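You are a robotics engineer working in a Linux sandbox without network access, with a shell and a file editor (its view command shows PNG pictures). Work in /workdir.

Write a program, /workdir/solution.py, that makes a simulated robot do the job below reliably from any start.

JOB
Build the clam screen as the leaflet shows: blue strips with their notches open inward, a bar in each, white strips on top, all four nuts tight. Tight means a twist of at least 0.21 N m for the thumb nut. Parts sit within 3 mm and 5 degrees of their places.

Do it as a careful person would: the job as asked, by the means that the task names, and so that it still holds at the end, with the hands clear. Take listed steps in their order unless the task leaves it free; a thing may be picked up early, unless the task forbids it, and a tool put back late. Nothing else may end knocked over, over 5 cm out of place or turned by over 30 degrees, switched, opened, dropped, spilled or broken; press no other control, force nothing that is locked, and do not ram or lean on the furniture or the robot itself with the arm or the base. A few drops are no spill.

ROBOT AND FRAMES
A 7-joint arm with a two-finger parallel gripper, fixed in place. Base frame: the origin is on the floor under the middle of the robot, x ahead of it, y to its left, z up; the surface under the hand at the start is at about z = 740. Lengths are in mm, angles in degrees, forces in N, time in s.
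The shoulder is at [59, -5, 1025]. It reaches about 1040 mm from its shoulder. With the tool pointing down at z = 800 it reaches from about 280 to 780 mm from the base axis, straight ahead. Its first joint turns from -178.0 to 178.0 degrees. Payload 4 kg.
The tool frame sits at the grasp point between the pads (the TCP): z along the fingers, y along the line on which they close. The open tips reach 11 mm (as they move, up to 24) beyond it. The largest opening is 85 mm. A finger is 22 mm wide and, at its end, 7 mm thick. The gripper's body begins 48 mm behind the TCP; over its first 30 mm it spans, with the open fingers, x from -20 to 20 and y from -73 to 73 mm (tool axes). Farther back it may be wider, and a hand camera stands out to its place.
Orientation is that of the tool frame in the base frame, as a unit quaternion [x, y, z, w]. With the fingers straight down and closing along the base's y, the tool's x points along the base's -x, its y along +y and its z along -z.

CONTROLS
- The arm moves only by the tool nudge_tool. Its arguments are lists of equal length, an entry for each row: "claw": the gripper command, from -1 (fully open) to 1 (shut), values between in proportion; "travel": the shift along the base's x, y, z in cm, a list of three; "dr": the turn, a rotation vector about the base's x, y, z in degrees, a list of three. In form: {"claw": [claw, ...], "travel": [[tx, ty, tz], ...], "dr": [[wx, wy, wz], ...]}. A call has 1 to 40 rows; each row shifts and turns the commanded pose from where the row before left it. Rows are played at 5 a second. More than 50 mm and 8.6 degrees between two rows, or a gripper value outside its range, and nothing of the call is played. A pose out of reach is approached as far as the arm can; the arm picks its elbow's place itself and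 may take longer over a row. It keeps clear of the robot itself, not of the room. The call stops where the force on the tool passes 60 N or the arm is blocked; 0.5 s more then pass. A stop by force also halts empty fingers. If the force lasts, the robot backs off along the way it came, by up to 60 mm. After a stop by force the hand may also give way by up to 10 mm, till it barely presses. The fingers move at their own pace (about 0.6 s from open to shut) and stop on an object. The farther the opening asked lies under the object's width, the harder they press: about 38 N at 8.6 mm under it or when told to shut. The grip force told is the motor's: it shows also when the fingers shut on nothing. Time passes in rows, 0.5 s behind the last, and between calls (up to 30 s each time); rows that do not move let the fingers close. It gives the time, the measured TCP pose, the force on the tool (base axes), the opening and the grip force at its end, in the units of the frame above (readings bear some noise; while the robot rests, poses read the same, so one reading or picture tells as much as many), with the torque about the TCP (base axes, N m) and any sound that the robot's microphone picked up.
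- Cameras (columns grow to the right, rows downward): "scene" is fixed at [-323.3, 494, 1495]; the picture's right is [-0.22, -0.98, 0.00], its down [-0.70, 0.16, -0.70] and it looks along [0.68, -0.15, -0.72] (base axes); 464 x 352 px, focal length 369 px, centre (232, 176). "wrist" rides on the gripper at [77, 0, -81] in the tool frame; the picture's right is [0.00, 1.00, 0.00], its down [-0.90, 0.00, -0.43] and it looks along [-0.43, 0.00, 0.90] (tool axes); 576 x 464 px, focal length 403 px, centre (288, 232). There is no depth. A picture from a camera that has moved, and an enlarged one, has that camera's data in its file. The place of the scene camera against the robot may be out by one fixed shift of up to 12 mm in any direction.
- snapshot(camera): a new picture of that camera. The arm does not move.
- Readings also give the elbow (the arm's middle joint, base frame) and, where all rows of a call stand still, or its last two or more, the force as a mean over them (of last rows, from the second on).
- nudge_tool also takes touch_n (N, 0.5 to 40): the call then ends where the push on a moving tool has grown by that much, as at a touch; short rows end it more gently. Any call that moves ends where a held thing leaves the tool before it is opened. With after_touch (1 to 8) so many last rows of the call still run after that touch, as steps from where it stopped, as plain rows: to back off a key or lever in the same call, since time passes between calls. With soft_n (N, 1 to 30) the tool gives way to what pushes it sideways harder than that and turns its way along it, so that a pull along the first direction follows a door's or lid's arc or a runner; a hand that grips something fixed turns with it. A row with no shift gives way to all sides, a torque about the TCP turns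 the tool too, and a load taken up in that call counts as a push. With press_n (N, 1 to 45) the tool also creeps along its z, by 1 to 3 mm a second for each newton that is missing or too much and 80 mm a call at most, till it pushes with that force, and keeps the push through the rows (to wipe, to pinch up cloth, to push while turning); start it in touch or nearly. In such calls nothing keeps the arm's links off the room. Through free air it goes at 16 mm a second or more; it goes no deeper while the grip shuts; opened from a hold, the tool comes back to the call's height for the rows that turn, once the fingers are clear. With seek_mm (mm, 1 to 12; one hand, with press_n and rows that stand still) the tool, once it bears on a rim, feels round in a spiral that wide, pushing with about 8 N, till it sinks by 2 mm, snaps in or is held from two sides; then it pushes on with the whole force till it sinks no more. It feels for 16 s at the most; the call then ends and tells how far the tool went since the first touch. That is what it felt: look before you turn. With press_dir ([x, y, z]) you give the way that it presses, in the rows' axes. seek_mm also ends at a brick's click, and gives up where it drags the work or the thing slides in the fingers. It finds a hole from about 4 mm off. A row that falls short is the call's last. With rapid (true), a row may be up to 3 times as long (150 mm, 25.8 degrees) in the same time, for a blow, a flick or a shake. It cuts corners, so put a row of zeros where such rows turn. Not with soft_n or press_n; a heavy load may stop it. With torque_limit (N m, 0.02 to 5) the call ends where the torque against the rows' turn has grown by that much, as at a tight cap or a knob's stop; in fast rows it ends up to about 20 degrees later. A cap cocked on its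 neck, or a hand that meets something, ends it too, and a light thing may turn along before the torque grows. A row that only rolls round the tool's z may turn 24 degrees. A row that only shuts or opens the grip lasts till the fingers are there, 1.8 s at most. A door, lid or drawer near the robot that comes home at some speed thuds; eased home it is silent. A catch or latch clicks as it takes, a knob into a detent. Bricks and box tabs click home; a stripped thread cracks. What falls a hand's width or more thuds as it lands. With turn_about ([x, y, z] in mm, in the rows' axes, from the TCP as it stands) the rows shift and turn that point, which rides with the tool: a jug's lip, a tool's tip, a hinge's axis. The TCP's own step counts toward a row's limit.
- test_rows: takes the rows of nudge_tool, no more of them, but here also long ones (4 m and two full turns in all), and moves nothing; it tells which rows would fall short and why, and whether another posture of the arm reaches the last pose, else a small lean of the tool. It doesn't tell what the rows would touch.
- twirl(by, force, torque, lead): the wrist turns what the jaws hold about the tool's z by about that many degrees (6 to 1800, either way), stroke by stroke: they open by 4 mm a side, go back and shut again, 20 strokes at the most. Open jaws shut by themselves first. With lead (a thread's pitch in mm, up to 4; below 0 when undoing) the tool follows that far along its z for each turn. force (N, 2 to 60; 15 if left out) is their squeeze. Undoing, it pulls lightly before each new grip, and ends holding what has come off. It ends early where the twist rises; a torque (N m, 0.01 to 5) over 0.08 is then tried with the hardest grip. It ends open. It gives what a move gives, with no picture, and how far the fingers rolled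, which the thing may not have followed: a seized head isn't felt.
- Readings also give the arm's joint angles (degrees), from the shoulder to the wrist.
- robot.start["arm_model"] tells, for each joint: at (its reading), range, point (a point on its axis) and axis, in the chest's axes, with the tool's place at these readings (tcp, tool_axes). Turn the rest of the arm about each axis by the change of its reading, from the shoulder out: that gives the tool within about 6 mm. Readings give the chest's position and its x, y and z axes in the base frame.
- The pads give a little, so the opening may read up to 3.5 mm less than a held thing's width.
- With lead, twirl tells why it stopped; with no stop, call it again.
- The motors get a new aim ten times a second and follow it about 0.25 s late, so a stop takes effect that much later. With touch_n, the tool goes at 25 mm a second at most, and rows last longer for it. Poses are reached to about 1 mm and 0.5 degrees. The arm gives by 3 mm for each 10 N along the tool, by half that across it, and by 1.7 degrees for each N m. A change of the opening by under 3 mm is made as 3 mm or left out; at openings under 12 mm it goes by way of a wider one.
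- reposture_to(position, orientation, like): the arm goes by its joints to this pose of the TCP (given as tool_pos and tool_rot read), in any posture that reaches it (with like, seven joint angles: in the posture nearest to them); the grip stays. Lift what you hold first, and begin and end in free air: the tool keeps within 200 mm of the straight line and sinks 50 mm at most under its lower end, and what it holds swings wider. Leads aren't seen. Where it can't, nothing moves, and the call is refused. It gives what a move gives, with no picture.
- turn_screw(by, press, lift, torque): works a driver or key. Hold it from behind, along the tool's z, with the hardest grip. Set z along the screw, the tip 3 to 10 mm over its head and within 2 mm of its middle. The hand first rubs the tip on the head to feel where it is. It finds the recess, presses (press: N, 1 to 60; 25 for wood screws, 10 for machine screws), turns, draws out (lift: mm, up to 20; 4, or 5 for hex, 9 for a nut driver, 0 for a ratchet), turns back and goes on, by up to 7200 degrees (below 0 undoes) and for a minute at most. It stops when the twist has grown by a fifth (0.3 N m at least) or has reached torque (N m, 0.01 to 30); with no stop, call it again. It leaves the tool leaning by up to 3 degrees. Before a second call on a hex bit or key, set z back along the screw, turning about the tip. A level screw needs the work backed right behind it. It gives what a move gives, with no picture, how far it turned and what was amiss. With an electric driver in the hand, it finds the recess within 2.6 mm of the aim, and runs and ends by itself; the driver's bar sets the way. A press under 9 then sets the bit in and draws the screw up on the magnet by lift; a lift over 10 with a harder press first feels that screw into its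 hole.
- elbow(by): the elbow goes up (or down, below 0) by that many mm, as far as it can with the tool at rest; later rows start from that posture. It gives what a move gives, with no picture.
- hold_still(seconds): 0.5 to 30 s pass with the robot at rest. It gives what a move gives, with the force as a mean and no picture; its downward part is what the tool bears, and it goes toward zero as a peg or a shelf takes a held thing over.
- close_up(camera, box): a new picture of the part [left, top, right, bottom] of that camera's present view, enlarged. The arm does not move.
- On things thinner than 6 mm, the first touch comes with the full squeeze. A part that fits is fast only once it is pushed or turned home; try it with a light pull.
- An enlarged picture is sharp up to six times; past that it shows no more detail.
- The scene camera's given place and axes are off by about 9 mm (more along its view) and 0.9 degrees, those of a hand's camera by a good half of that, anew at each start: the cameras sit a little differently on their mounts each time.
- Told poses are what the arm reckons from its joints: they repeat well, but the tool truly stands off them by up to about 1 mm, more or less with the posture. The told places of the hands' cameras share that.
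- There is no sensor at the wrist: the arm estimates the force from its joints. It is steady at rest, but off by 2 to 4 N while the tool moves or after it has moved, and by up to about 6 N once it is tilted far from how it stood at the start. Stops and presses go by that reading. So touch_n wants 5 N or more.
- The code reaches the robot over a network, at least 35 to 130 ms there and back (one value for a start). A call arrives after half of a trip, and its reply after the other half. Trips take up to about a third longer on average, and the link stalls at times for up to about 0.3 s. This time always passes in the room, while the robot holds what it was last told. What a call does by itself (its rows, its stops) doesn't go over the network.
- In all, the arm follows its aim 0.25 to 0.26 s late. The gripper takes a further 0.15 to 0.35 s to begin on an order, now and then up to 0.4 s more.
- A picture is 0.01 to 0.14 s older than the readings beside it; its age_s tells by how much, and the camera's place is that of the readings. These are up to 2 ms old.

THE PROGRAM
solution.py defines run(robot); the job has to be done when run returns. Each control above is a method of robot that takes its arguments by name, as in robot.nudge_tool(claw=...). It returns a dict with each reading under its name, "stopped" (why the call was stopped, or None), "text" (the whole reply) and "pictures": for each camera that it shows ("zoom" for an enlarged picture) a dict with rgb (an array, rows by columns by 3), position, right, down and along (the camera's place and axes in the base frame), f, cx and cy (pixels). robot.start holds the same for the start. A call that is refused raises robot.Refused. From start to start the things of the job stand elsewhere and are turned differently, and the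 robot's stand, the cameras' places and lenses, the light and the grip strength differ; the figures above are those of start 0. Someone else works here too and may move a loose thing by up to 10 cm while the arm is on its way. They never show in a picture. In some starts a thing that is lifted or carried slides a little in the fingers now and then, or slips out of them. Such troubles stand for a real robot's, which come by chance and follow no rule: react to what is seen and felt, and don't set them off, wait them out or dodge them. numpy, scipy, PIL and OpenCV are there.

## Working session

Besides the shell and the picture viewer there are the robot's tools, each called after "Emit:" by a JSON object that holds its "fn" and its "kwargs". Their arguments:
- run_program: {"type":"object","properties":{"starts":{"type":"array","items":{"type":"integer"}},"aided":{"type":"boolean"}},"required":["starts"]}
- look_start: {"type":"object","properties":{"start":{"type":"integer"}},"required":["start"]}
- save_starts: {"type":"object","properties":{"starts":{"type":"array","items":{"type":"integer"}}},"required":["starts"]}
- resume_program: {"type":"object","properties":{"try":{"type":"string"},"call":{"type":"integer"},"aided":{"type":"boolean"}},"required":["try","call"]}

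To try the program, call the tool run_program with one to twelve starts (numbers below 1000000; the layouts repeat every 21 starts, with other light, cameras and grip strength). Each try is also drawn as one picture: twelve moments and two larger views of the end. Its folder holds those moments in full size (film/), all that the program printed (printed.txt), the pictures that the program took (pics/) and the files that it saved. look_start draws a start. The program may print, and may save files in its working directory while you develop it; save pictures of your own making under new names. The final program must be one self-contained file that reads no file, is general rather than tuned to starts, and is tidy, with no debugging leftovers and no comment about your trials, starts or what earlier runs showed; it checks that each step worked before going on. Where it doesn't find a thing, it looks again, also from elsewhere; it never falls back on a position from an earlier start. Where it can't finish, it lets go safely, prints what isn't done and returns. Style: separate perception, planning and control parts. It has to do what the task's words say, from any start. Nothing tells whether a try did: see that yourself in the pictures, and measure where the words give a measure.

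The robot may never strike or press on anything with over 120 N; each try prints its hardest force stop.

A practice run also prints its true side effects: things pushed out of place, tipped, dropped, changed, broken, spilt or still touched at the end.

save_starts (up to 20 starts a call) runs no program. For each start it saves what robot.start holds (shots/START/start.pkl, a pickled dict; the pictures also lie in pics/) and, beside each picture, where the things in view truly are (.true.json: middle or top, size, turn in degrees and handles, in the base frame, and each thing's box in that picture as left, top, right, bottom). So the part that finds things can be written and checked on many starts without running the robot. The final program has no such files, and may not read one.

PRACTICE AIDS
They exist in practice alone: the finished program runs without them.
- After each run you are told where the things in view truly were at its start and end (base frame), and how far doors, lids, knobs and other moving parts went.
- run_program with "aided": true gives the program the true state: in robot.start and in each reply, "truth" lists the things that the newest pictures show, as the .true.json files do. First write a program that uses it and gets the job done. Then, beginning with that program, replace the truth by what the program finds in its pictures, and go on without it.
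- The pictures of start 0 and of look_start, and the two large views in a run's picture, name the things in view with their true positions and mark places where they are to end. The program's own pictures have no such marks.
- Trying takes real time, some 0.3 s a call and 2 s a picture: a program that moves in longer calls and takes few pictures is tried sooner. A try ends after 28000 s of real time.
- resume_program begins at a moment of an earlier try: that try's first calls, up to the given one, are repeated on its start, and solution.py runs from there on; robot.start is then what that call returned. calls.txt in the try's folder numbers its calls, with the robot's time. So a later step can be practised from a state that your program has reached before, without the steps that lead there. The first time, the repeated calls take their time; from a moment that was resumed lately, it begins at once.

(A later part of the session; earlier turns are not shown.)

View /tmp/a.png

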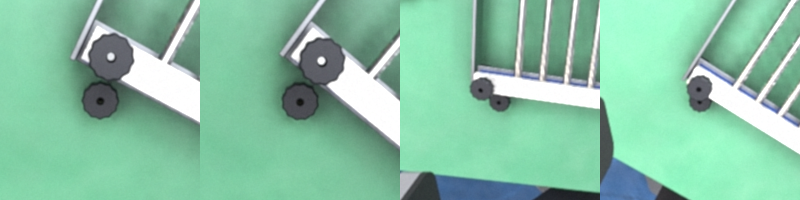

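```bash
cd /workdir && wc -l src/*.py && cat src/00_head.py src/10_view.py
```

```text
   249 src/00_head.py
   313 src/10_view.py
   477 src/20_gauge.py
   496 src/30_plan.py
   125 src/40_arm.py
   580 src/50_build.py
  2240 total
"""Builds the clam screen: blue strips, eight bars, white strips, four thumb nuts.

The parts are dimensions, geometry, perception (Chart, Gauge, Eye), planning
(Planner), control (Arm) and the job itself (Builder). Lengths are in mm and
angles in degrees. A part's own x runs along it, its z points up, and its
origin is the middle of its underside.
"""
import contextlib
import copy
import itertools
from dataclasses import dataclass
from functools import cached_property

import cv2
import numpy as np
from scipy.optimize import minimize
from scipy.spatial import ConvexHull
from scipy.spatial.transform import Rotation

# ---------------------------------------------------------------- dimensions

TABLE = 740.0

FRAME_HALF = (166.0, 100.0)
RAIL_INNER, RAIL_TOP = 70.0, 20.0
PLATE_INNER, PLATE_TOP = 162.0, 34.0
STUD_X, STUD_Y = 143.0, 85.0
STUD_SHOULDER, STUD_TOP = 41.0, 57.5

SIZE = {
    "blue": (316.0, 22.0, 15.2),
    "white": (316.0, 22.0, 10.0),
    "bar": (183.0, 10.0, 10.0),
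    "nut": (28.0, 28.0, 17.0),
}
COUNT = {"blue": 2, "bar": 8, "white": 2, "nut": 4}
SEAT = {"blue": 20.0, "bar": 25.0, "white": 35.2, "nut": 45.2}
STRIP_HOLE, NUT_HOLE = 3.65, 3.2
TOOTH_TOP, TEETH_END = 13.0, 122.0
NOTCHES = (np.arange(8) - 3.5) * 31.0
RACK_LIFT, RACK_RAIL = 5.0, 56.0
NUT_ENTRY, THREAD = 6.0, 1.0
HUB, WHEEL = (8.3, 0.0, 5.0), (12.8, 5.0, 16.5)  # the nut's two discs: radius, underside, top
LEAFLET_HALF, LEAFLET_DEPTH, LEAFLET_TOP = 215.0, 157.0, 267.0

FULL_OPENING = 85.0
UP = np.array([0.0, 0.0, 1.0])


class Trouble(Exception):
    """A step did not work out; looking again and retrying may mend it."""


class Slip(Trouble):
    """The held part has left the fingers."""


class Shortfall(Trouble):
    """The arm didn't get to the pose that it was sent to."""


class DeadEnd(Exception):
    """There is no point in trying again."""


# ------------------------------------------------------------------ geometry

def wrap(angle, period=360.0):
    return (angle + period / 2) % period - period / 2


def unit(heading):
    a = np.radians(heading)
    return np.stack([np.cos(a), np.sin(a), np.zeros_like(a)], -1)


def bearing(vector):
    return float(np.degrees(np.arctan2(vector[1], vector[0])))


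def span(a, b):
    """Level distance between two points."""
    return float(np.hypot(a[0] - b[0], a[1] - b[1]))


def euler(axes, *angles):
    return Rotation.from_euler(axes, angles if len(angles) > 1 else angles[0],
                               degrees=True).as_matrix()


def lattice(xs, ys, zs):
    """All points with these coordinates, as rows."""
    axes = np.meshgrid(xs, ys, zs, indexing="ij")
    return np.stack(axes, -1).reshape(-1, 3).astype(float)


def plan_grid(xs, ys, z):
    """Points on a level, as an array of one row for each x."""
    return lattice(xs, ys, z).reshape(len(xs), len(ys), 3)


def nut_outline():
    """Points on the edges of the nut's hub and wheel."""
    spokes = unit(np.arange(0.0, 360.0, 15.0))
    return np.vstack([radius * spokes + z * UP for radius, *heights in (HUB, WHEEL) for z in heights])


class Pose:
    """A rigid placement; calling it maps its own points to the outer frame."""

    def __init__(self, p=(0, 0, 0), R=np.eye(3)):
        self.p = np.array(p, float)
        self.R = np.array(R, float)

    @staticmethod
    def level(x=0.0, y=0.0, z=0.0, heading=0.0):
        return Pose((x, y, z), euler("z", heading))

    @staticmethod
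    def step(six):
        """From a shift and a rotation vector."""
        return Pose(six[:3], Rotation.from_rotvec(six[3:], degrees=True).as_matrix())

    def __call__(self, points):
        return np.asarray(points, float) @ self.R.T + self.p

    def __matmul__(self, other):
        return Pose(self(other.p), self.R @ other.R)

    @property
    def inverse(self):
        return Pose(-self.p @ self.R, self.R.T)

    @property
    def heading(self):
        return bearing(self.R[:, 0])

    @property
    def tilt(self):
        return float(np.degrees(np.arccos(np.clip(self.R[2, 2], -1, 1))))

    def moved(self, shift):
        return Pose(self.p + shift, self.R)

    def at_height(self, z):
        return Pose((self.p[0], self.p[1], z), self.R)

    def turn_to(self, other):
        return Rotation.from_matrix(other.R @ self.R.T).as_rotvec(degrees=True)

    def toward(self, other, share):
        turn = Rotation.from_rotvec(share * self.turn_to(other), degrees=True)
        return Pose(self.p + share * (other.p - self.p), turn.as_matrix() @ self.R)


@dataclass
class Box:
    pose: Pose
    low: tuple
    high: tuple

    def distances(self, points):
        """How far each point lies outside it; negative within."""
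        local = self.pose.inverse(points)
        gap = np.maximum(self.low - local, local - self.high)
        return np.linalg.norm(np.maximum(gap, 0), axis=-1) + np.minimum(gap.max(-1), 0)

    def distance(self, points):
        return float(self.distances(points).min())

    def outline(self, margin=0.0, count=9):
        """Points along its four edges in x, with a margin on all sides but the lower."""
        (x0, y0, z0), (x1, y1, z1) = np.subtract(self.low, (margin, margin, 0)), np.add(self.high, margin)
        return self.pose(lattice(np.linspace(x0, x1, count), (y0, y1), (z0, z1)))


def frame_area(frame, margin=0.0):
    x, y = np.add(FRAME_HALF, margin)
    return Box(frame, (-x, -y, -50), (x, y, 50))


def end_plates(frame):
    return [Box(frame @ Pose.level(heading=heading), (PLATE_INNER, -FRAME_HALF[1], 0), (*FRAME_HALF, PLATE_TOP))
            for heading in (0, 180)]


def bare_steel(frame):
    """The parts of the frame that the strips leave in sight."""
    return end_plates(frame) + [
        Box(frame @ Pose.level(heading=heading), (-FRAME_HALF[0], y, 0), (FRAME_HALF[0], y + 3, RAIL_TOP))
        for heading in (0, 180) for y in (RAIL_INNER, FRAME_HALF[1] - 3)]


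@dataclass(eq=False)
class Part:
    """A loose, held or fitted part; wall is the closed side of a blue strip in its own y."""
    kind: str
    pose: Pose
    wall: int = 0
    score: float = 1.0

    def at(self, pose):
        return Part(self.kind, pose, self.wall, self.score)

    def within(self, outer):
        return self.at(outer @ self.pose)

    def turned(self, angle):
        """The same part, described with its x pointing another way."""
        wall = self.wall if angle == 0 else -self.wall
        return Part(self.kind, self.pose @ Pose.level(heading=angle), wall, self.score)

    def on_table(self):
        """The same part, lying level on the table below."""
        return self.at(Pose.level(*self.pose.p[:2], TABLE, self.pose.heading))

    @property
    def overturned(self):
        """Whether it is a blue strip that, looked at closely, doesn't show its notches from above."""
        return self.kind == "blue" and not self.wall

    @property
    def box(self):
        length, width, height = SIZE[self.kind]
        return Box(self.pose, (-length / 2, -width / 2, 0), (length / 2, width / 2, height))

    @property
    def axis(self):
        """The two ends of the line through its middle."""
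        length, _, height = SIZE[self.kind]
        return self.pose(lattice((-length / 2, length / 2), 0, height / 2))

    def outline(self, margin=0.0, count=9):
        return self.box.outline(margin, count)


FINGERS_DOWN = np.diag([1.0, -1.0, -1.0])


def hand_pose(p, heading, pitch=0.0, roll=0.0):
    """The tool pointing down, camera toward heading; pitch swings the fingers that way."""
    return Pose(p, euler("ZXY", heading, roll, -pitch) @ FINGERS_DOWN)


def hand_angles(pose):
    heading, roll, pitch = Rotation.from_matrix(pose.R @ FINGERS_DOWN).as_euler("ZXY", degrees=True)
    return heading, -pitch, roll


# ---------------------------------------------------------------- perception

def fingertip(opening):
    """How far the fingers reach beyond the TCP."""
    return float(np.interp(opening, (0, 30, 55, FULL_OPENING), (23, 22, 18, 10)))


def ramp(value, low, high):
    return np.clip((value - low) / (high - low), 0, 1)


def told_pose(picture):
    axes = np.c_[picture["right"], picture["down"], picture["along"]]
    return Pose(picture["position"], Rotation.from_matrix(axes).as_matrix())


class View:
    """A wrist picture, the hand's pose when it was taken, and what hides the table in it."""

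    def __init__(self, picture, eye, reading, opening):
        self.rgb = picture["rgb"].astype(np.float32)
        self.focal = picture["f"]
        self.middle = np.array([picture["cx"], picture["cy"]]) - 0.5
        self.eye, self.told, self.reading = eye, told_pose(picture), reading
        self.clear = np.zeros(self.rgb.shape[:2], np.uint8)
        self.clear[3:-3, 3:-3] = 1
        self._hide_fingers(opening)

    @property
    def tool(self):
        return self.told.moved(-self.eye.offset) @ self.eye.nominal.inverse

    @property
    def camera(self):
        return self.tool @ self.eye.mount

    def project(self, points, camera=None):
        local = (camera or self.camera).inverse(points)
        return self.middle + self.focal * local[..., :2] / np.maximum(local[..., 2:], 5.0)

    def cast(self, pixels, z):
        """Where the rays of these pixels meet the level z, at most 1.2 m from the camera."""
        flat = (np.asarray(pixels, float) - self.middle) / self.focal
        camera = self.camera
        rays = np.concatenate([flat, np.ones_like(flat[..., :1])], -1) @ camera.R.T
        return camera.p + rays * np.minimum((camera.p[2] - z) / np.maximum(-rays[..., 2:], 1e-3), 1200)

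    def without(self, things):
        """The same view with these parts or boxes blanked out."""
        view = copy.copy(self)
        view.clear = self.clear.copy()
        for thing in things:
            outline = thing.outline(1.0)
            for k in range(0, len(outline) - 4, 4):
                view._hide(outline[k:k + 8])
        return view

    def shows(self, points):
        return bool(self.read(self.clear, self.project(points))[1].all())

    def _hide(self, points):
        if self.camera.inverse(points)[:, 2].min() > 10:
            hull = cv2.convexHull(self.project(points).round().astype(np.int32))
            cv2.fillConvexPoly(self.clear, hull, 0)

    def _hide_fingers(self, opening):
        slack, tip, inner = 2.0, fingertip(opening), opening / 2
        for side in (-1, 1):
            joints = ((11, inner + 8, tip), (11, inner + 22, tip - 22), (20, inner + 45, tip - 62))
            self._hide(self.tool(np.vstack([
                lattice((-x - slack, x + slack), (side * (inner - slack), side * (y + slack)), z + slack)
                for x, y, z in joints])))

    def read(self, image, pixels):
        """Values of an image at pixels, and whether these show the scene."""
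        pixels = np.asarray(pixels, np.float32)
        grid = pixels if pixels.ndim == 3 else pixels.reshape(1, -1, 2)
        values = cv2.remap(image, grid, None, cv2.INTER_LINEAR, borderMode=cv2.BORDER_REPLICATE)
        seen = cv2.remap(self.clear, grid, None, cv2.INTER_NEAREST) > 0
        shape = pixels.shape[:-1]
        return values.reshape(shape + image.shape[2:]), seen.reshape(shape)

    @cached_property
    def table_colour(self):
        pixels = self.rgb[::4, ::4].reshape(-1, 3)
        green = pixels[:, 1] > np.maximum(1.15 * pixels[:, 0], pixels[:, 2] + 4) + 4
        if green.mean() > 0.03:
            self.eye.table_colour = np.percentile(pixels[green], 60, axis=0)
        return self.eye.table_colour

    @cached_property
    def tones(self):
        """Contrast images, about 1 on the named colour and 0 on its usual background.

        In bright light colours are cut off at 255, which makes them paler; the hues allow for that.
        """
        smooth, table = cv2.GaussianBlur(self.rgb, (0, 0), 0.7), self.table_colour
        red, green, blue = cv2.split(smooth)
        light = (red + green + blue + 30) / (table.sum() + 30)
        greenness, blueness = smooth @ GREENNESS, (blue - (red + green) / 2) / (0.8 * table[1])
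        palest = max(np.minimum(1.15 * table, 255) @ GREENNESS, 15)
        green_hue = np.maximum(greenness / (table @ GREENNESS) / light, greenness / palest * ramp(green, 240, 252))
        blue_hue = np.maximum(blueness / np.minimum(light, 1.1),
                              (green - red) / 80 * ramp(blue, 235, 250) * ramp(green, 254, 246))
        return {
            "steel": -greenness / (table @ GREENNESS),
            "blue": blueness,
            "white": (red - table[0]) / min(0.8 * table[1], 255 - table[0]),
            "grey": ramp(green_hue, 0.8, 0.15) * ramp(blue_hue, 0.65, 0.3),
            "brass": ramp((red - blue) / (red + green + blue + 30), 0.13, 0.24) * (red > green),
            "green hue": green_hue,
            "blue hue": blue_hue,
            "light": light,
        }

    @cached_property
    def classes(self):
        """How far each pixel belongs to each of CLASSES."""
        tones = self.tones
        light, grey = tones["light"], tones["grey"] * (1 - tones["brass"])
        white = min(1.35, 760 / (self.table_colour.sum() + 30))
        return cv2.merge([ramp(tones["green hue"], 0.15, 0.8), ramp(tones["blue hue"], 0.3, 0.55), grey,
                          grey * ramp(light, white - 0.3, white), grey * ramp(light, 0.95, 0.7), tones["brass"]])


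GREENNESS = np.array([-0.5, 1.0, -0.5], np.float32)
CLASSES = ("green", "blue", "grey", "white", "dark", "brass")
LAYERS = CLASSES + ("off table",)


@dataclass
class Template:
    """How a thing looks from above: patches (colour mix, x0, x1, y0, y1) on a level; the first mix is its own."""
    level: float
    period: float
    cell: float
    patches: list
    enough: float = 0.7  # the least score that counts
    inset: float = 0.0   # how far inside the table's edge its middle has to be

    @cached_property
    def mixes(self):
        return [patch[0] for patch in self.patches]

    @cached_property
    def samples(self):
        """Points spread over the patches, and the patch that each belongs to."""
        grids = [lattice(np.linspace(x0, x1, int(min((x1 - x0) / 1.5, 16)) + 2),
                         np.linspace(y0, y1, int(min((y1 - y0) / 1.5, 16)) + 2), self.level)
                 for _, x0, x1, y0, y1 in self.patches]
        return np.vstack(grids), np.repeat(np.arange(len(grids)), [len(grid) for grid in grids])


def mirrored(mix, *boxes):
    """Patches and their mirror images in both axes."""
    images = {(*sorted((sx * x0, sx * x1)), *sorted((sy * y0, sy * y1)))
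              for x0, x1, y0, y1 in boxes for sx in (-1, 1) for sy in (-1, 1)}
    return [(mix, *box) for box in sorted(images)]


def ground(*others):
    """The table, what lies beyond its edge, or less surely these other colours."""
    return {"green": 1.0, "off table": 0.85, **dict.fromkeys(others, 0.6)}


def strip_template(kind, level, *others):
    return Template(level, 180, 3, mirrored({kind: 1.0}, (0, 135, -9, 9), (135, 156, -9, 9))
                    + mirrored(ground(*others), (0, 150, 14, 21), (161, 171, -9, 9)))


GREY, SOLID, DARK = {"grey": 1.0}, {"grey": 1.0, "blue": 1.0}, {"dark": 1.0}
TEMPLATES = {
    "blue": strip_template("blue", 10, "grey"),
    "white": strip_template("white", 8, "blue", "dark"),
    "bar": Template(12, 180, 2, mirrored(GREY, (0, 45, -3, 3), (72, 90, -3, 3))
                    + mirrored(ground("blue"), (70, 92, 5, 13), (93, 103, -4, 4))),
    "nut": Template(12, 0, 2, mirrored(DARK, (0, 10, 0, 10))
                    + mirrored(ground("blue", "white"), (16, 23, -6, 6), (-6, 6, 16, 23), (11, 18, 11, 18))),
    "frame": Template(20, 180, 4, mirrored(SOLID, (0, 120, 73, 97), (120, 140, 73, 97), (140, 160, 73, 97))
                      + mirrored(ground(), (0, 144, 48, 64), (120, 144, -48, 48))
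                      + mirrored(ground("white"), (0, 150, 104, 116))
                      + mirrored(ground("white", "blue"), (172, 184, -96, 96)), inset=75),
    "leaflet": Template(0, 360, 6, [({"white": 1.0}, 2, 14, y, y + 105) for y in range(-210, 210, 105)]
                        + [(GREY, 14, 80, -200, 200), (ground("dark"), -12, -2, -200, 200),
                           (ground(), -6, 8, 220, 240), (ground(), -6, 8, -240, -220)]),
}


def fallen_strip(kind, others, half_width):
    """A strip that may lie on anything, and at any height: its colour, with others all round."""
    length, _, height = SIZE[kind]
    end, across = length / 2, (-half_width, half_width)
    return Template(height / 2, 180, 2, mirrored({kind: 1.0}, (0, end / 2, *across), (end / 2, end - 7, *across))
                    + mirrored(others, (0, end - 7, half_width, half_width + 6), (end + 7, end + 17, *across)), 0.56)


ANYTHING = dict.fromkeys(("green", "blue", "grey", "off table"), 1.0)
FALLEN = {
    "blue": fallen_strip("blue", {**ANYTHING, "blue": 0.0}, 12),
    "white": fallen_strip("white", {**ANYTHING, "white": -1.0}, 11.5),
    "bar": Template(5, 180, 2, mirrored({**GREY, "dark": -1.0}, (0, 63, -3.8, 3.8), (63, 87.5, -3.8, 3.8))
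                    + mirrored({**ANYTHING, "grey": 0.0, "dark": 1.0}, (0, 87.5, 4.3, 10.3))
                    + mirrored({**ANYTHING, "grey": 0.0, "dark": 0.5}, (95.5, 105.5, -3.8, 3.8)), 0.56),
    "nut": Template(8.5, 0, 2, mirrored({**DARK, "brass": 1.0}, (0, 10, 0, 10))
                    + mirrored({**ANYTHING, "dark": -1.0}, (15, 21, -6, 6), (-6, 6, 15, 21), (11, 17, 11, 17)), 0.6),
}


def likeness(fits):
    """One score from the fits of all patches; the worst of them counts extra."""
    return 0.6 * np.mean(fits, 0) + 0.4 * np.min(fits, 0)


def same_place(kind, a, b):
    x, y, _ = np.abs(b.inverse(a.p))
    return (x < SIZE[kind][0] / 2 + 8 and y < SIZE[kind][1] / 2 + 10) if kind in SIZE else x + y < 200


class Chart:
    """Finds things in a view by laying templates over it, seen from above.

    Given inset (how far inside the table's edge places lie), it looks for things on the table only, and
    what lies beyond the edge counts as background whatever its colour.
    """

    UNSEEN = 0.45

    def __init__(self, view, inset=None, templates=TEMPLATES):
        self.view, self.inset, self.templates = view, inset, templates

    def colours(self, points):
        """The colour classes at these places, and whether they are in sight."""
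        return self.view.read(self.view.classes, self.view.project(points))

    def _fits(self, points, mixes):
        classes, seen = self.colours(points)
        weights = np.array([[mix.get(name, 0.0) for name in LAYERS] for mix in mixes], np.float32)
        fits = classes @ weights[:, :-1].T
        if self.inset and weights[:, -1].any():
            fits = np.maximum(fits, (self.inset(points) < 0)[..., None] * weights[:, -1])
        return np.where(seen[..., None], np.clip(fits, 0, 1), np.float32(self.UNSEEN))

    def find(self, kind, near=None, within=150.0, lift=0.0):
        """(score, pose) of each thing of this kind, best first; lift is its height off the table."""
        template = self.templates[kind]
        z = TABLE + template.level + lift
        if near is None:
            rows, columns = self.view.clear.shape
            outline = self.view.cast(lattice((0, columns), (0, rows), 0)[:, :2], z)
            near = outline.mean(0)
            within = min(600.0, max(span(corner, near) for corner in outline) * 0.8)
        found = []
        for pose in self._peaks(template, near, within, z):
            if all(not same_place(kind, pose, other) for _, other in found):
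                score, pose = self.polish(kind, pose.at_height(TABLE + lift))
                if score > template.enough and all(not same_place(kind, pose, other) for _, other in found):
                    found.append((score, pose))
        return sorted(found, key=lambda item: -item[0])

    def share(self, name, points):
        """How much of these places has the named colour."""
        classes, seen = self.colours(points)
        return float(classes[seen, CLASSES.index(name)].mean()) if seen.any() else 0.0

    def _peaks(self, template, middle, within, z):
        mixes = template.mixes
        distinct = [mix for k, mix in enumerate(mixes) if mix not in mixes[:k]]
        boxes = np.rint(np.array([patch[1:] for patch in template.patches]) / template.cell).astype(int)
        rim, half = np.abs(boxes).max() + 1, int(within / template.cell)
        steps = np.arange(-half - rim, half + rim + 1) * template.cell
        size, count = len(steps), 2 * half + 1
        chart = self._fits(plan_grid(middle[0] + steps, middle[1] + steps, z), distinct)
        layers = [np.ascontiguousarray(chart[..., k]) for k in range(len(distinct))]
        peaks = []
        for heading in np.arange(0, max(template.period, 1), 3.0):
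            turn = cv2.getRotationMatrix2D(((size - 1) / 2,) * 2, -heading, 1.0)
            sums = [cv2.integral(cv2.warpAffine(layer, turn, (size, size)), sdepth=cv2.CV_32F) for layer in layers]
            fits = []
            for mix, (x0, x1, y0, y1) in zip(mixes, boxes + rim):
                s = sums[distinct.index(mix)]
                strips = s[x1:x1 + count] - s[x0:x0 + count]
                fits.append((strips[:, y1:y1 + count] - strips[:, y0:y0 + count]) / np.float32((x1 - x0) * (y1 - y0)))
            score = likeness(fits)
            best = (score > template.enough - 0.08) & (score >= cv2.dilate(score, np.ones((9, 9), np.uint8)))
            axes = Pose.level(middle[0], middle[1], z, heading)
            places = axes((np.argwhere(best) - half - 0.5) * template.cell @ np.eye(2, 3))
            keep = self.inset(places) > template.inset if self.inset else slice(None)
            peaks += [(value, Pose(place, axes.R)) for value, place in zip(score[best][keep], places[keep])]
        return [pose for _, pose in sorted(peaks, key=lambda peak: -peak[0])[:80]]

    def patch_fits(self, kind, pose):
        """How well each patch of the template fits at this pose."""
        template = self.templates[kind]
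        points, owner = template.samples
        values = self._fits(pose(points), template.mixes)[np.arange(len(owner)), owner]
        return np.bincount(owner, values) / np.bincount(owner)

    def polish(self, kind, pose):
        """The best fit of the template close to this pose, and its score; 0 if the thing itself is mostly hidden."""
        template = self.templates[kind]
        moves = [(1, 0, 0), (0, 1, 0), (0, 0, 0.5)][:3 if template.period else 2]
        best = self.patch_fits(kind, pose).mean()
        for scale in (2.0, 2.0, 1.0, 1.0, 0.5, 0.25):
            for (x, y, turn), way in itertools.product(moves, (scale, -scale)):
                trial = pose @ Pose.level(x * way, y * way, 0, turn * way)
                value = self.patch_fits(kind, trial).mean()
                if value > best:
                    best, pose = value, trial
        points, owner = template.samples
        in_sight = self.colours(pose(points[[template.mixes[k] == template.mixes[0] for k in owner]]))[1].mean()
        return float(likeness(self.patch_fits(kind, pose)) * (in_sight > 0.35)), pose
```

```bash
cd /workdir && cat src/20_gauge.py
```

```text
def straight_edge(start, end, outward, count):
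    """Model points of an edge, as rows of (place, outward normal, direction)."""
    along = np.subtract(end, start) / np.linalg.norm(np.subtract(end, start))
    return np.array([(point, outward, along) for point in np.linspace(start, end, count)], float)


def hole_edge(middle, radius):
    spokes = unit(np.arange(0.0, 360.0, 15.0))
    return np.stack([middle + radius * spokes, -spokes, np.cross(UP, spokes)], 1)


FRAME_EDGES = np.concatenate(
    [straight_edge((-156, side * y, RAIL_TOP - 0.7), (156, side * y, RAIL_TOP - 0.7), (0, side * out, 0), 79)
     for side in (-1, 1) for y, out in ((RAIL_INNER, -1), (FRAME_HALF[1], 1))]
    + [straight_edge((side * x, -reach, PLATE_TOP - 0.5), (side * x, reach, PLATE_TOP - 0.5), (side * out, 0, 0), 40)
       for side in (-1, 1) for x, out, reach in ((PLATE_INNER, -1, 60), (FRAME_HALF[0], 1, 96))])


class Trace:
    """Where model edges really lie in a view: the steepest drop of a tone outward of each point."""

    def __init__(self, view, tone, pose, edges, reach, least=0.1):
        spots = view.project(pose(edges[:, 0]))
        along = view.project(pose(edges[:, 0] + edges[:, 2])) - spots
        across = np.c_[-along[:, 1], along[:, 0]] / (np.linalg.norm(along, axis=1)[:, None] + 1e-9)
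        outward = view.project(pose(edges[:, 0] + edges[:, 1])) - spots
        across *= np.sign((outward * across).sum(1))[:, None]
        steps = np.arange(-reach - 1.25, reach + 1.3, 0.25)
        profile, seen = view.read(tone, spots[:, None] + across[:, None] * steps[:, None])
        drop = (profile[:, :-8] - profile[:, 8:]) * (seen[:, :-8] & seen[:, 8:])
        rows, peak = np.arange(len(edges)), drop[:, 1:-1].argmax(1) + 1
        before, at, after = (drop[rows, peak + k] for k in (-1, 0, 1))
        offset = steps[4:-4][peak] + 0.125 * (before - after) / np.minimum(before - 2 * at + after, -1e-6)
        self.in_sight = seen[:, np.abs(steps) <= 2].all(1)
        self.found = self.in_sight & (at > least) & (at >= before) & (at >= after)
        self.view, self.points, self.across = view, edges[self.found, 0], across[self.found]
        self.pixels = (spots + across * offset[:, None])[self.found]

    def misses(self, pose, camera=None):
        return ((self.view.project(pose(self.points), camera) - self.pixels) * self.across).sum(1)

    def agreeing(self, pose, tolerance=1.2):
        """For each model point, whether an edge was found where this pose has it."""
        agree = self.found.copy()
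        agree[self.found] = np.abs(self.misses(pose)) < tolerance
        return agree


def robust_fit(misses, spread, start, scale):
    """The parameters that best explain pixel misses; spread is how far each is expected to stray."""
    spread, x = np.array(spread, float), np.array(start, float)
    for _ in range(3):
        miss = misses(x)
        slopes = np.array([(misses(x + step) - miss) / 1e-3 for step in np.diag(spread * 1e-3)]).T
        change = np.zeros(len(x))
        for _ in range(4):
            weighted = slopes.T / (scale ** 2 + (miss + slopes @ change) ** 2)
            change = -np.linalg.solve(weighted @ slopes + np.eye(len(x)), weighted @ miss + x / spread)
        x += change * spread
    return x


def fit_edges(view, tone, guess, edges, spread, reaches, least=0.1):
    """The pose near guess at which the edges fit the view, and the last trace."""
    x = np.zeros(6)
    for reach in reaches:
        trace = Trace(view, tone, guess @ Pose.step(x), edges, reach, least)
        x = robust_fit(lambda six: trace.misses(guess @ Pose.step(six)), spread, x, max(0.5, reach / 4))
    return guess @ Pose.step(x), trace


class Gauge:
    """Measures things whose place is roughly known, to a fraction of a millimetre."""

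    FIXED = 1e-3

    def __init__(self, view):
        self.view = view

    def frame(self, guess, covers, doubt=1.5):
        """The frame's pose from the edges that the covering parts leave in sight."""
        view = self.view.without(covers)
        reach = doubt * 3 * view.focal / (view.camera.p[2] - TABLE - RAIL_TOP)
        spread = (doubt, doubt, self.FIXED, self.FIXED, self.FIXED, doubt / 5)
        pose, trace = fit_edges(view, view.tones["steel"], guess, FRAME_EDGES, spread, (reach + 2, reach / 2 + 2, 2))
        agreeing, ends = trace.agreeing(pose), trace.in_sight & (FRAME_EDGES[:, 1, 0] != 0)
        if agreeing.sum() < max(10, 0.45 * trace.in_sight.sum()) or agreeing[ends].sum() < 0.4 * ends.sum() - 5:
            raise Trouble("the frame is not where it was")
        return Pose.level(*pose.p[:2], TABLE, pose.heading)

    def part(self, part, held):
        """The pose of a part that lies level, or that is held and may have slid or tipped."""
        measure = {"blue": self._strip, "white": self._strip, "bar": self._bar, "nut": self._nut}[part.kind]
        return measure(part, held)

    def _plan_view(self, image, pose, xs, ys, z):
        return self.view.read(image, self.view.project(pose(plan_grid(xs, ys, z))))

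    def _hole(self, tone, pose, middle, radius, reach):
        """The pose shifted so that middle lies on the darkest round hole nearby, and its contrast."""
        cell, rim = 0.25, radius + 2.5
        xs, ys = (np.arange(-r - rim, r + rim + 0.01, cell) for r in reach)
        values, seen = self._plan_view(tone, pose, middle[0] + xs, middle[1] + ys, middle[2])
        if not seen.any():
            return pose, 0.0
        around = np.arange(-rim, rim + 0.01, cell)
        distance = np.hypot(around[:, None], around) - radius
        inside, outside = (distance > -1.6) & (distance < 0), (distance > 0) & (distance < 1.6)
        kernel = (outside / outside.sum() - inside / inside.sum()).astype(np.float32)
        whole = cv2.filter2D(seen.astype(np.float32), -1, np.abs(kernel) / 2, borderType=cv2.BORDER_CONSTANT)
        contrast = cv2.filter2D(values, -1, kernel) * (whole > 0.97)
        i, j = np.unravel_index(contrast.argmax(), contrast.shape)
        return pose @ Pose((xs[i], ys[j], 0)), float(contrast[i, j])

    def _strip(self, part, held):
        height = SIZE[part.kind][2]
        tone, hole = self.view.tones[part.kind], np.array([STUD_X, 0, height])
        face, seen = self._plan_view(tone, part.pose, np.arange(100.0, 156), np.arange(-8.0, 9), height)
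        top = np.percentile(face[seen], 75) if seen.any() else 0
        if top < 0.15:
            raise Trouble(f"no {part.kind} strip where it should be")
        solid = ramp(tone / top, 0.55, 0.95).astype(np.float32)
        pose, contrast = self._hole(solid, part.pose, hole, STRIP_HOLE, (25, 6))
        if contrast < 0.3:
            raise Trouble(f"the {part.kind} strip's hole is not in sight")
        edges = np.concatenate([hole_edge(hole, STRIP_HOLE), self._strip_side(part, -1), self._strip_side(part, 1)])
        spread = (3, 3, 6, 0.3, 4, 2) if held else (3, 3, 0.5, self.FIXED, self.FIXED, 3)
        pose, trace = fit_edges(self.view, tone / top, pose, edges[edges[:, 0, 0] > 0], spread, (10, 5, 2, 2))
        if trace.agreeing(pose).sum() < max(30, 0.45 * trace.in_sight.sum()):
            raise Trouble(f"the {part.kind} strip's edges don't fit")
        return pose

    @staticmethod
    def _strip_side(part, side):
        """The level stretches of a strip's upper edge on one side."""
        length, width, height = SIZE[part.kind]
        end, y = length / 2 - 2, side * width / 2
        runs = [(-end, end, height)]
        if part.kind == "blue":
            runs = [(-end, -TEETH_END - 3, height), (TEETH_END + 3, end, height)]
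            runs += ([(4 - TEETH_END, TEETH_END - 4, TOOTH_TOP)] if side == part.wall
                     else [(x + 9, x + 22, TOOTH_TOP) for x in NOTCHES[:-1]])
        return np.concatenate([straight_edge((x0, y, z), (x1, y, z), (0, side, 0), int((x1 - x0) / 2))
                               for x0, x1, z in runs])

    def _bar_sides(self, pose, start):
        """The outline of a bar's bright middle as the camera sees it."""
        length, _, height = SIZE["bar"]
        _, y, z = pose.inverse(self.view.camera.p) - height / 2 * UP
        ends = lattice((start, length / 2 - 4), 0, height / 2)
        return np.concatenate([straight_edge(*(ends + 4.2 * out), out, 40)
                               for out in np.array([(0, z, -y), (0, -z, y)]) / np.hypot(y, z)])

    def strip_lift(self, part):
        """How far the higher end of a strip stands off this pose, in a slanted view; None if it isn't there."""
        far_side = -np.sign(part.pose.inverse(self.view.camera.p)[1])
        spread = (self.FIXED, 0.4, 8, self.FIXED, 4, 0.1)
        pose, trace = fit_edges(self.view, self.view.tones[part.kind], part.pose, self._strip_side(part, far_side),
                                spread, (16, 7, 4, 2))
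        if trace.agreeing(pose, 1.5).sum() < max(20, 0.5 * trace.in_sight.sum()):
            return None
        ends = lattice((-STUD_X, STUD_X), 0, 0)
        return float(np.abs(pose(ends) - part.pose(ends))[:, 2].max())

    def wall_beyond(self, bar):
        """How much blue wall shows beyond the worse end of a bar, from above; None if the bar isn't there.

        A bar that rests on a wall instead of in the notch hides it.
        """
        half, cell, tones = SIZE["bar"][0] / 2, 0.25, self.view.tones
        body, _ = self._plan_view(tones["grey"], bar.pose, np.arange(6 - half, half - 6), np.arange(-3, 3.1, 0.5), 5.0)
        if body.mean() < 0.5:
            return None
        widths, top = [], TOOTH_TOP + SEAT["blue"] - SEAT["bar"]
        for end in (-1, 1):
            blue, _ = self._plan_view(tones["blue"] / tones["light"], bar.pose, end * (half + np.arange(-5, 9, cell)),
                                      np.arange(-10, 10.1, 0.5), top)
            teeth = np.median(blue[:20, [0, 1, -2, -1]])
            widths.append((blue[:, 8:-8] > 0.5 * max(teeth, 0.2)).sum(0).min() * cell)
        return float(min(widths))

    def _bar(self, part, held):
        grey, (length, _, height) = self.view.tones["grey"], SIZE["bar"]
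        shoulder, cell = length / 2 - 1, 0.5
        xs, ys = np.arange(shoulder - 50, shoulder + 30, cell), np.arange(-15, 15.1, cell)
        values, seen = self._plan_view(grey, part.pose, xs, ys, height - 2)
        across = np.convolve(values[:60].mean(0), np.r_[-np.ones(8), np.ones(17), -np.ones(8)], "valid")
        middle = across.argmax() + 16
        empty = (values[:, middle - 4:middle + 5].mean(1) < 0.5) & seen[:, middle]
        beyond = np.convolve(empty, np.ones(4), "valid") == 4
        if not beyond.any() or beyond.argmax() < 30:
            raise Trouble("no bar end where it should be")
        pose = part.pose @ Pose((xs[beyond.argmax()] - length / 2, ys[middle], 0))
        sides = [self._bar_sides(pose, -30)]
        ends = [straight_edge((shoulder, side * 2.8, 8.8), (shoulder, side * 3.4, 8.8), (1, 0, 0), 4)
                for side in (-1, 1)]
        spread = (3, 3, self.FIXED, self.FIXED, self.FIXED, 1 if held else 3)
        pose, trace = fit_edges(self.view, grey, pose, np.concatenate(ends + sides), spread, (7, 4, 3))
        agree = trace.agreeing(pose, 2.5)
        if agree[:8].sum() < 3 or agree.sum() < 0.4 * trace.in_sight.sum():
            raise Trouble("the bar's edges don't fit")
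        return pose

    def _nut(self, part, held):
        light, hole = np.minimum(self.view.tones["light"], 0.8), np.array([0, 0, SIZE["nut"][2]])
        face, _ = self._plan_view(light, part.pose, np.arange(-9.0, 10), np.arange(-9.0, 10), hole[2])
        tone = np.minimum(light / np.median(face), 1.15).astype(np.float32)
        pose, contrast = self._hole(tone, part.pose, hole, NUT_HOLE, (8, 3 if held else 8))
        if contrast < 0.12:
            raise Trouble("no nut where it should be")
        spread = (2, 2) + (self.FIXED,) * 4
        return fit_edges(self.view, tone, pose, hole_edge(hole, NUT_HOLE), spread, (3, 2), 0.05)[0]

    def shines(self, bar):
        """Whether a bright streak runs along most of a bar."""
        white, seen = self._plan_view(self.view.classes[..., CLASSES.index("white")].copy(), bar.pose,
                                      np.arange(-85.0, 86, 2), np.arange(-5, 5.1, 0.5), SIZE["bar"][2] / 2)
        streak = white.max(1)[seen.all(1)]
        return len(streak) > 20 and np.median(streak) > 0.35

    def notching(self, pose, y, z):
        """How clearly the notches show along a line of a blue strip: over 1 if they do, nan if it is out of sight."""
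        xs = np.arange(4 - TEETH_END, TEETH_END - 4, 1.0)
        light, seen = self._plan_view(self.view.tones["light"], pose, xs, y + np.array([-0.5, 0, 0.5]), z)
        xs, light = xs[seen.all(1)], light.mean(1)[seen.all(1)]
        if len(xs) < 90:
            return np.nan
        waves = np.exp(2j * np.pi * np.outer((1, 2, 3), xs) / (NOTCHES[1] - NOTCHES[0]))
        return float(np.linalg.norm(waves @ (light / light.mean() - 1)) / len(xs) / 0.02)

    def wall_side(self, pose):
        """The side of a blue strip, +1 or -1 in its own y, on which the notches are closed; 0 if it is overturned."""
        right, left = (self.notching(pose, side * 8.5, TOOTH_TOP) for side in (-1, 1))
        if np.isnan(left + right):
            raise Trouble("too little of the blue strip is in sight")
        return int(right > max(1, 1.5 * left)) - int(left > max(1, 1.5 * right))


def fit_in_space(first, charts):
    """Where a strip or bar that the first chart shows from above really lies: the pose that suits all charts best."""
    view, half = charts[0].view, SIZE[first.kind][2] / 2

    def between(a, b):
        return Pose((a + b) / 2, euler("ZY", bearing(b - a), -bearing((span(a, b), b[2] - a[2])))) @ Pose(-half * UP)

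    def merit(pose):
        return np.mean([chart.patch_fits(first.kind, pose) for chart in charts]) - abs(pose.p[2] - TABLE) / 2000

    ends = [[view.cast(pixel, TABLE + half + rise) for rise in range(0, 61, 3)] for pixel in view.project(first.axis)]
    best = max(itertools.starmap(between, itertools.product(*ends)), key=merit)
    steps = np.diag([2, 1, 1, 0, 0.5, 0.5])[[0, 1, 2, 4, 5]]
    for scale in (4, 4, 2, 2, 2, 1, 1, 1, 1, 0.5, 0.5, 0.5):
        best = max([best] + [best @ Pose.step(way * step) for step in steps for way in (scale, -scale)], key=merit)
    return first.at(best)


def notches_leftward(views, strip):
    """A blue strip, described so that the side on which slanted views show more of its notches is its +y."""
    half, votes = SIZE["blue"][2] / 2, []
    for view in views:
        side = np.sign(strip.pose.inverse(view.camera.p)[1])
        votes.append(side * (Gauge(view).notching(strip.pose, side * half, half) - 1))
    return strip.turned(0 if np.nansum(votes) >= 0 else 180)


def disc_cover(eye, points, radius, low, high):
    """How far an upright disc hides each of these points from the eye, or lies behind it."""
    rays = points - eye
    enter, leave = (eye[:2] + rays[:, :2] * (z - eye[2]) / rays[:, 2:] for z in (low, high))
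    way = leave - enter
    share = np.clip(-(enter * way).sum(1) / (way * way).sum(1), 0, 1)
    return ramp(np.linalg.norm(enter + share[:, None] * way, axis=1), radius + 0.6, radius - 0.6)


def meeting_point(sightings):
    """Where the lines of sight to a part's middle come closest to each other; in doubt, near the table."""
    eyes = np.array([view.camera.p for view, _ in sightings])
    rays = np.array([part.axis.mean(0) for _, part in sightings]) - eyes
    across = [np.eye(3) - np.outer(ray, ray) / (ray @ ray) for ray in rays] + [1e-3 * np.outer(UP, UP)]
    return np.linalg.solve(sum(across), sum(block @ anchor for block, anchor in zip(across, [*eyes, TABLE * UP])))


def nut_lie(sightings):
    """A nut's true pose: of the ways it can rest, the one whose dark wheel and brass hub fit the views best."""
    half = SIZE["nut"][2] / 2
    start = np.maximum(meeting_point(sightings), (-np.inf, -np.inf, TABLE + half))
    steps = np.arange(-24.0, 24.1, 1.2)
    points = start + lattice(steps, steps, 0)
    samples = []
    for view, _ in sightings:
        colours, seen = Chart(view).colours(points)
        light = view.read(view.tones["light"], view.project(points[seen]))[0]
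        green, dark, brass = (colours[seen, CLASSES.index(name)] for name in ("green", "dark", "brass"))
        dark = np.maximum(ramp(dark, 0.5, 0.95), ramp(light, 0.42, 0.32) * (1 - brass))
        weight = np.maximum(green + dark + brass, 0.25).clip(max=1)  # other colours may lie in front of the nut
        samples.append((view.camera.p, points[seen], dark, brass, weight))

    def misfit(middle, turn):
        local, total = (Pose(middle, turn) @ Pose(-half * UP)).inverse, 0.0
        for camera, places, dark, brass, weight in samples:
            eye = local(camera)
            hub, wheel = (disc_cover(eye, local(places), *disc) for disc in (HUB, WHEEL))
            hub, wheel = (hub * (1 - wheel), wheel) if eye[2] > HUB[2] else (hub, wheel * (1 - hub))
            total += weight @ ((wheel - dark) ** 2 + 6 * (hub - brass) ** 2)
        return total

    tipped = np.degrees(np.arctan2(HUB[2], WHEEL[0] - HUB[0]))
    turns = [np.eye(3), euler("y", 180)] + [euler("ZY", heading, tilt)
                                            for heading in range(0, 360, 15) for tilt in (tipped, 90)]
    bounds = start[:, None] + [(-12, 12), (-12, 12), (max(-20, TABLE + half - 2 - start[2]), 15)]
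    search = {"method": "Nelder-Mead", "bounds": bounds,
              "options": {"initial_simplex": start + 3 * np.eye(4, 3), "xatol": 0.3, "fatol": 2.0}}
    fit, turn = min(((minimize(misfit, start, (turn,), **search), turn) for turn in turns),
                    key=lambda item: item[0].fun)
    return Part("nut", Pose(fit.x, turn) @ Pose(-half * UP))


class Eye:
    """The wrist camera; learns how it really sits on the hand."""

    def __init__(self, robot, arm):
        self.robot, self.arm = robot, arm
        self.offset = np.zeros(3)
        self.table_colour = np.array([115, 175, 125], np.float32)
        self.nominal = self.mount = arm.pose.inverse @ told_pose(robot.start["pictures"]["wrist"])

    def look(self):
        picture = self.robot.snapshot(camera="wrist")["pictures"]["wrist"]
        return View(picture, self, self.arm.pose, self.arm.width)

    def tie_to_arm(self, views):
        """Splits the gap between told camera places and arm readings into mount and fixed offset."""
        rows = np.vstack([np.c_[v.reading.R, np.eye(3)] for v in views] + [np.eye(6)[3:] * [[0.1], [0.1], [1.0]]])
        gaps = np.concatenate([v.told.p - v.reading.p for v in views] + [np.zeros(3)])
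        place, self.offset = np.linalg.lstsq(rows, gaps, rcond=None)[0].reshape(2, 3)
        turn = Rotation.from_matrix([v.reading.R.T @ v.told.R for v in views]).mean().as_matrix()
        self.nominal, self.mount = Pose(place, turn), Pose(place, turn) @ self.nominal.inverse @ self.mount

    def calibrate(self, views, frame, reaches):
        """Fits the camera's mount and the bare frame's pose to these views; returns the latter."""
        x = np.r_[(self.nominal.inverse @ self.mount).p,
                  Rotation.from_matrix(self.nominal.R.T @ self.mount.R).as_rotvec(degrees=True), 0, 0, 0]

        def unpack(values):
            return self.nominal @ Pose.step(values[:6]), frame @ Pose.level(*values[6:8], 0, values[8])

        def misses(values):
            mount, pose = unpack(values)
            return np.concatenate([trace.misses(pose, tool @ mount) for trace, tool in zip(traces, tools)])

        tools, pose = [view.tool for view in views], frame
        for reach in reaches:
            pixels = [max(2.0, reach * view.focal / (view.camera.p[2] - TABLE)) for view in views]
            traces = [Trace(view, view.tones["steel"], pose, FRAME_EDGES[::2], r) for view, r in zip(views, pixels)]
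            x = robust_fit(misses, (8, 8, 8, 0.5, 0.5, 0.5, 20, 20, 5), x, max(0.5, max(pixels) / 4))
            self.mount, pose = unpack(x)
        if any(trace.agreeing(pose).sum() < 0.5 * trace.in_sight.sum() for trace in traces):
            raise Trouble("the frame looks different from view to view")
        return pose


CELL = 10
SURROUNDINGS = plan_grid(np.arange(-500, 1400, CELL), np.arange(-1000, 1400, CELL), TABLE)


class Scene:
    """What is known of the things on the table; fitted parts are kept in the frame's axes."""

    def __init__(self):
        self.frame = self.leaflet = self.table = self.bare = None
        self.loose, self.fitted, self.decoys = [], [], []

    @property
    def covers(self):
        return [part.within(self.frame) for part in self.fitted]

    def of_kind(self, kind):
        return [part for part in self.loose if part.kind == kind]

    def forget(self, part):
        self.loose = [other for other in self.loose if other is not part]

    def inset(self, points):
        """How far inside the table's edge these points lie."""
        return -(np.asarray(points)[..., :2] @ self.table[:, :2].T + self.table[:, 2]).max(-1)

    def note_fixtures(self, views):
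        """Finds the frame, the leaflet and the table's edge; returns whether all were seen."""
        found = [[item for view in views for item in Chart(view).find(kind)] for kind in ("frame", "leaflet")]
        if all(found):
            self.frame, self.leaflet = (max(items, key=lambda item: item[0])[1] for items in found)
            self._note_table(views)
        return all(found)

    def _note_table(self, views):
        """Takes the largest green area for the bare table, and its hull for the table's edge."""
        green = np.zeros(SURROUNDINGS.shape[:2], np.uint8)
        for view in views:
            classes, seen = Chart(view).colours(SURROUNDINGS)
            green |= cv2.erode((seen & (classes[..., 0] > 0.9)).astype(np.uint8), np.ones((2, 2), np.uint8))
        _, labels = cv2.connectedComponents(green)
        self.bare = labels == np.bincount(labels.ravel())[1:].argmax() + 1
        self.table = ConvexHull(SURROUNDINGS[self.bare, :2]).equations

    def note_covered_table(self):
        """Counts the table under the frame, the strips and the nuts as bare, since these may be gone later."""
        for box in [frame_area(self.frame)] + [part.box for part in self.loose if part.kind != "bar"]:
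            self.bare |= box.distances(SURROUNDINGS) < 25

    def parts_in(self, view, kind):
        """The parts of this kind that are seen to lie flat on the table or in the rack."""
        chart = Chart(view.without(self.covers), self.inset)
        parts = [Part(kind, pose, 0, score) for score, pose in chart.find(kind)]
        for part in parts:
            if kind == "bar" and chart.share("grey", part.pose(lattice((-RACK_RAIL, RACK_RAIL), (-11, 11), 10))) > 0.6:
                part.pose = part.pose.moved(RACK_LIFT * UP)
        return [part for part in parts if self._plausible(part) and not self._is_rail(part)]

    def note_parts(self, view):
        """Renews the loose parts from a view; returns those that it shows whole."""
        view, whole = view.without(self.covers), []
        self.loose = [part for part in self.loose if not view.shows(part.outline(4))]
        for part in (part for kind in SIZE for part in self.parts_in(view, kind)):
            twins = [other for other in self.of_kind(part.kind) if same_place(part.kind, other.pose, part.pose)]
            shown = view.shows(part.outline(4))
            if shown or all(part.score > twin.score for twin in twins):
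                self.loose = [other for other in self.loose if other not in twins] + [part]
                whole += [part] * shown
        return whole

    def _stranger_chart(self, view, kind):
        known = [part for part in self.loose + self.covers + self.decoys if part.kind == kind]
        return Chart(view.without(known + bare_steel(self.frame) * (kind == "bar")), self.inset, FALLEN)

    def stranger_in(self, view, kind, near=None, within=None):
        """A part of this kind that is none of the known ones, as it would lie if level; None if there is none."""
        chart = self._stranger_chart(view, kind)
        parts = [Part(kind, pose, 0, score) for lift in (0, 18, 36)
                 for score, pose in chart.find(kind, near, within, lift)]
        return max(filter(self._plausible, parts), key=lambda part: part.score, default=None)

    def locate(self, first, views):
        """How a stranger in the first view really lies; None if it is only a decoy, such as a piece of the rack."""
        if first.kind == "nut":
            finds = [first] + [self.stranger_in(view, "nut", first.pose.p, 36) for view in views[1:]]
            sightings = [(view, nut) for view, nut in zip(views, finds) if nut]
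            return nut_lie(sightings) if any(nut.score > 0.76 for _, nut in sightings) else None
        part = fit_in_space(first, [self._stranger_chart(view, first.kind) for view in views])
        if part.axis[:, 2].min() < TABLE - 8:
            return None
        if part.kind == "bar":
            return part if any(Gauge(view).shines(part) for view in views) else None
        return notches_leftward(views[1:], part) if part.kind == "blue" else part

    def lying_flat(self, views, part):
        """The loose part that this one is, if it is seen to lie flat on the table; the first view is from above."""
        slack = {"white": 9, "nut": 7}.get(part.kind, 4)
        for other in (other for view in views for other in self.parts_in(view, part.kind)):
            lift = (part.axis - other.axis)[:, 2].mean()
            if span(other.pose.p, part.pose.p) < 12 and part.pose.tilt < 4 and lift < slack:
                other.wall = Gauge(views[0]).wall_side(other.pose) if other.kind == "blue" else 0
                return other
        return None

    def _is_rail(self, part):
        """Whether a find is one of the frame's rails, which shine like a white strip in bright light."""
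        x, y, _ = np.abs(self.frame.inverse(part.pose.p))
        return part.kind == "white" and x < 60 and abs(y - STUD_Y) < 20

    def _plausible(self, part):
        """Whether a find lies on the table and not behind the leaflet; at the very edge it has to be a clear one."""
        x, y, _ = self.leaflet.inverse(part.pose.p)
        insets = self.inset((part.pose.p + part.axis) / 2)
        on_table = insets.mean() > 0 if part.score > 0.86 else insets.mean() > 15 and insets.min() > 0
        return on_table and (x < 0 or abs(y) > LEAFLET_HALF + 0.2 * x)
```

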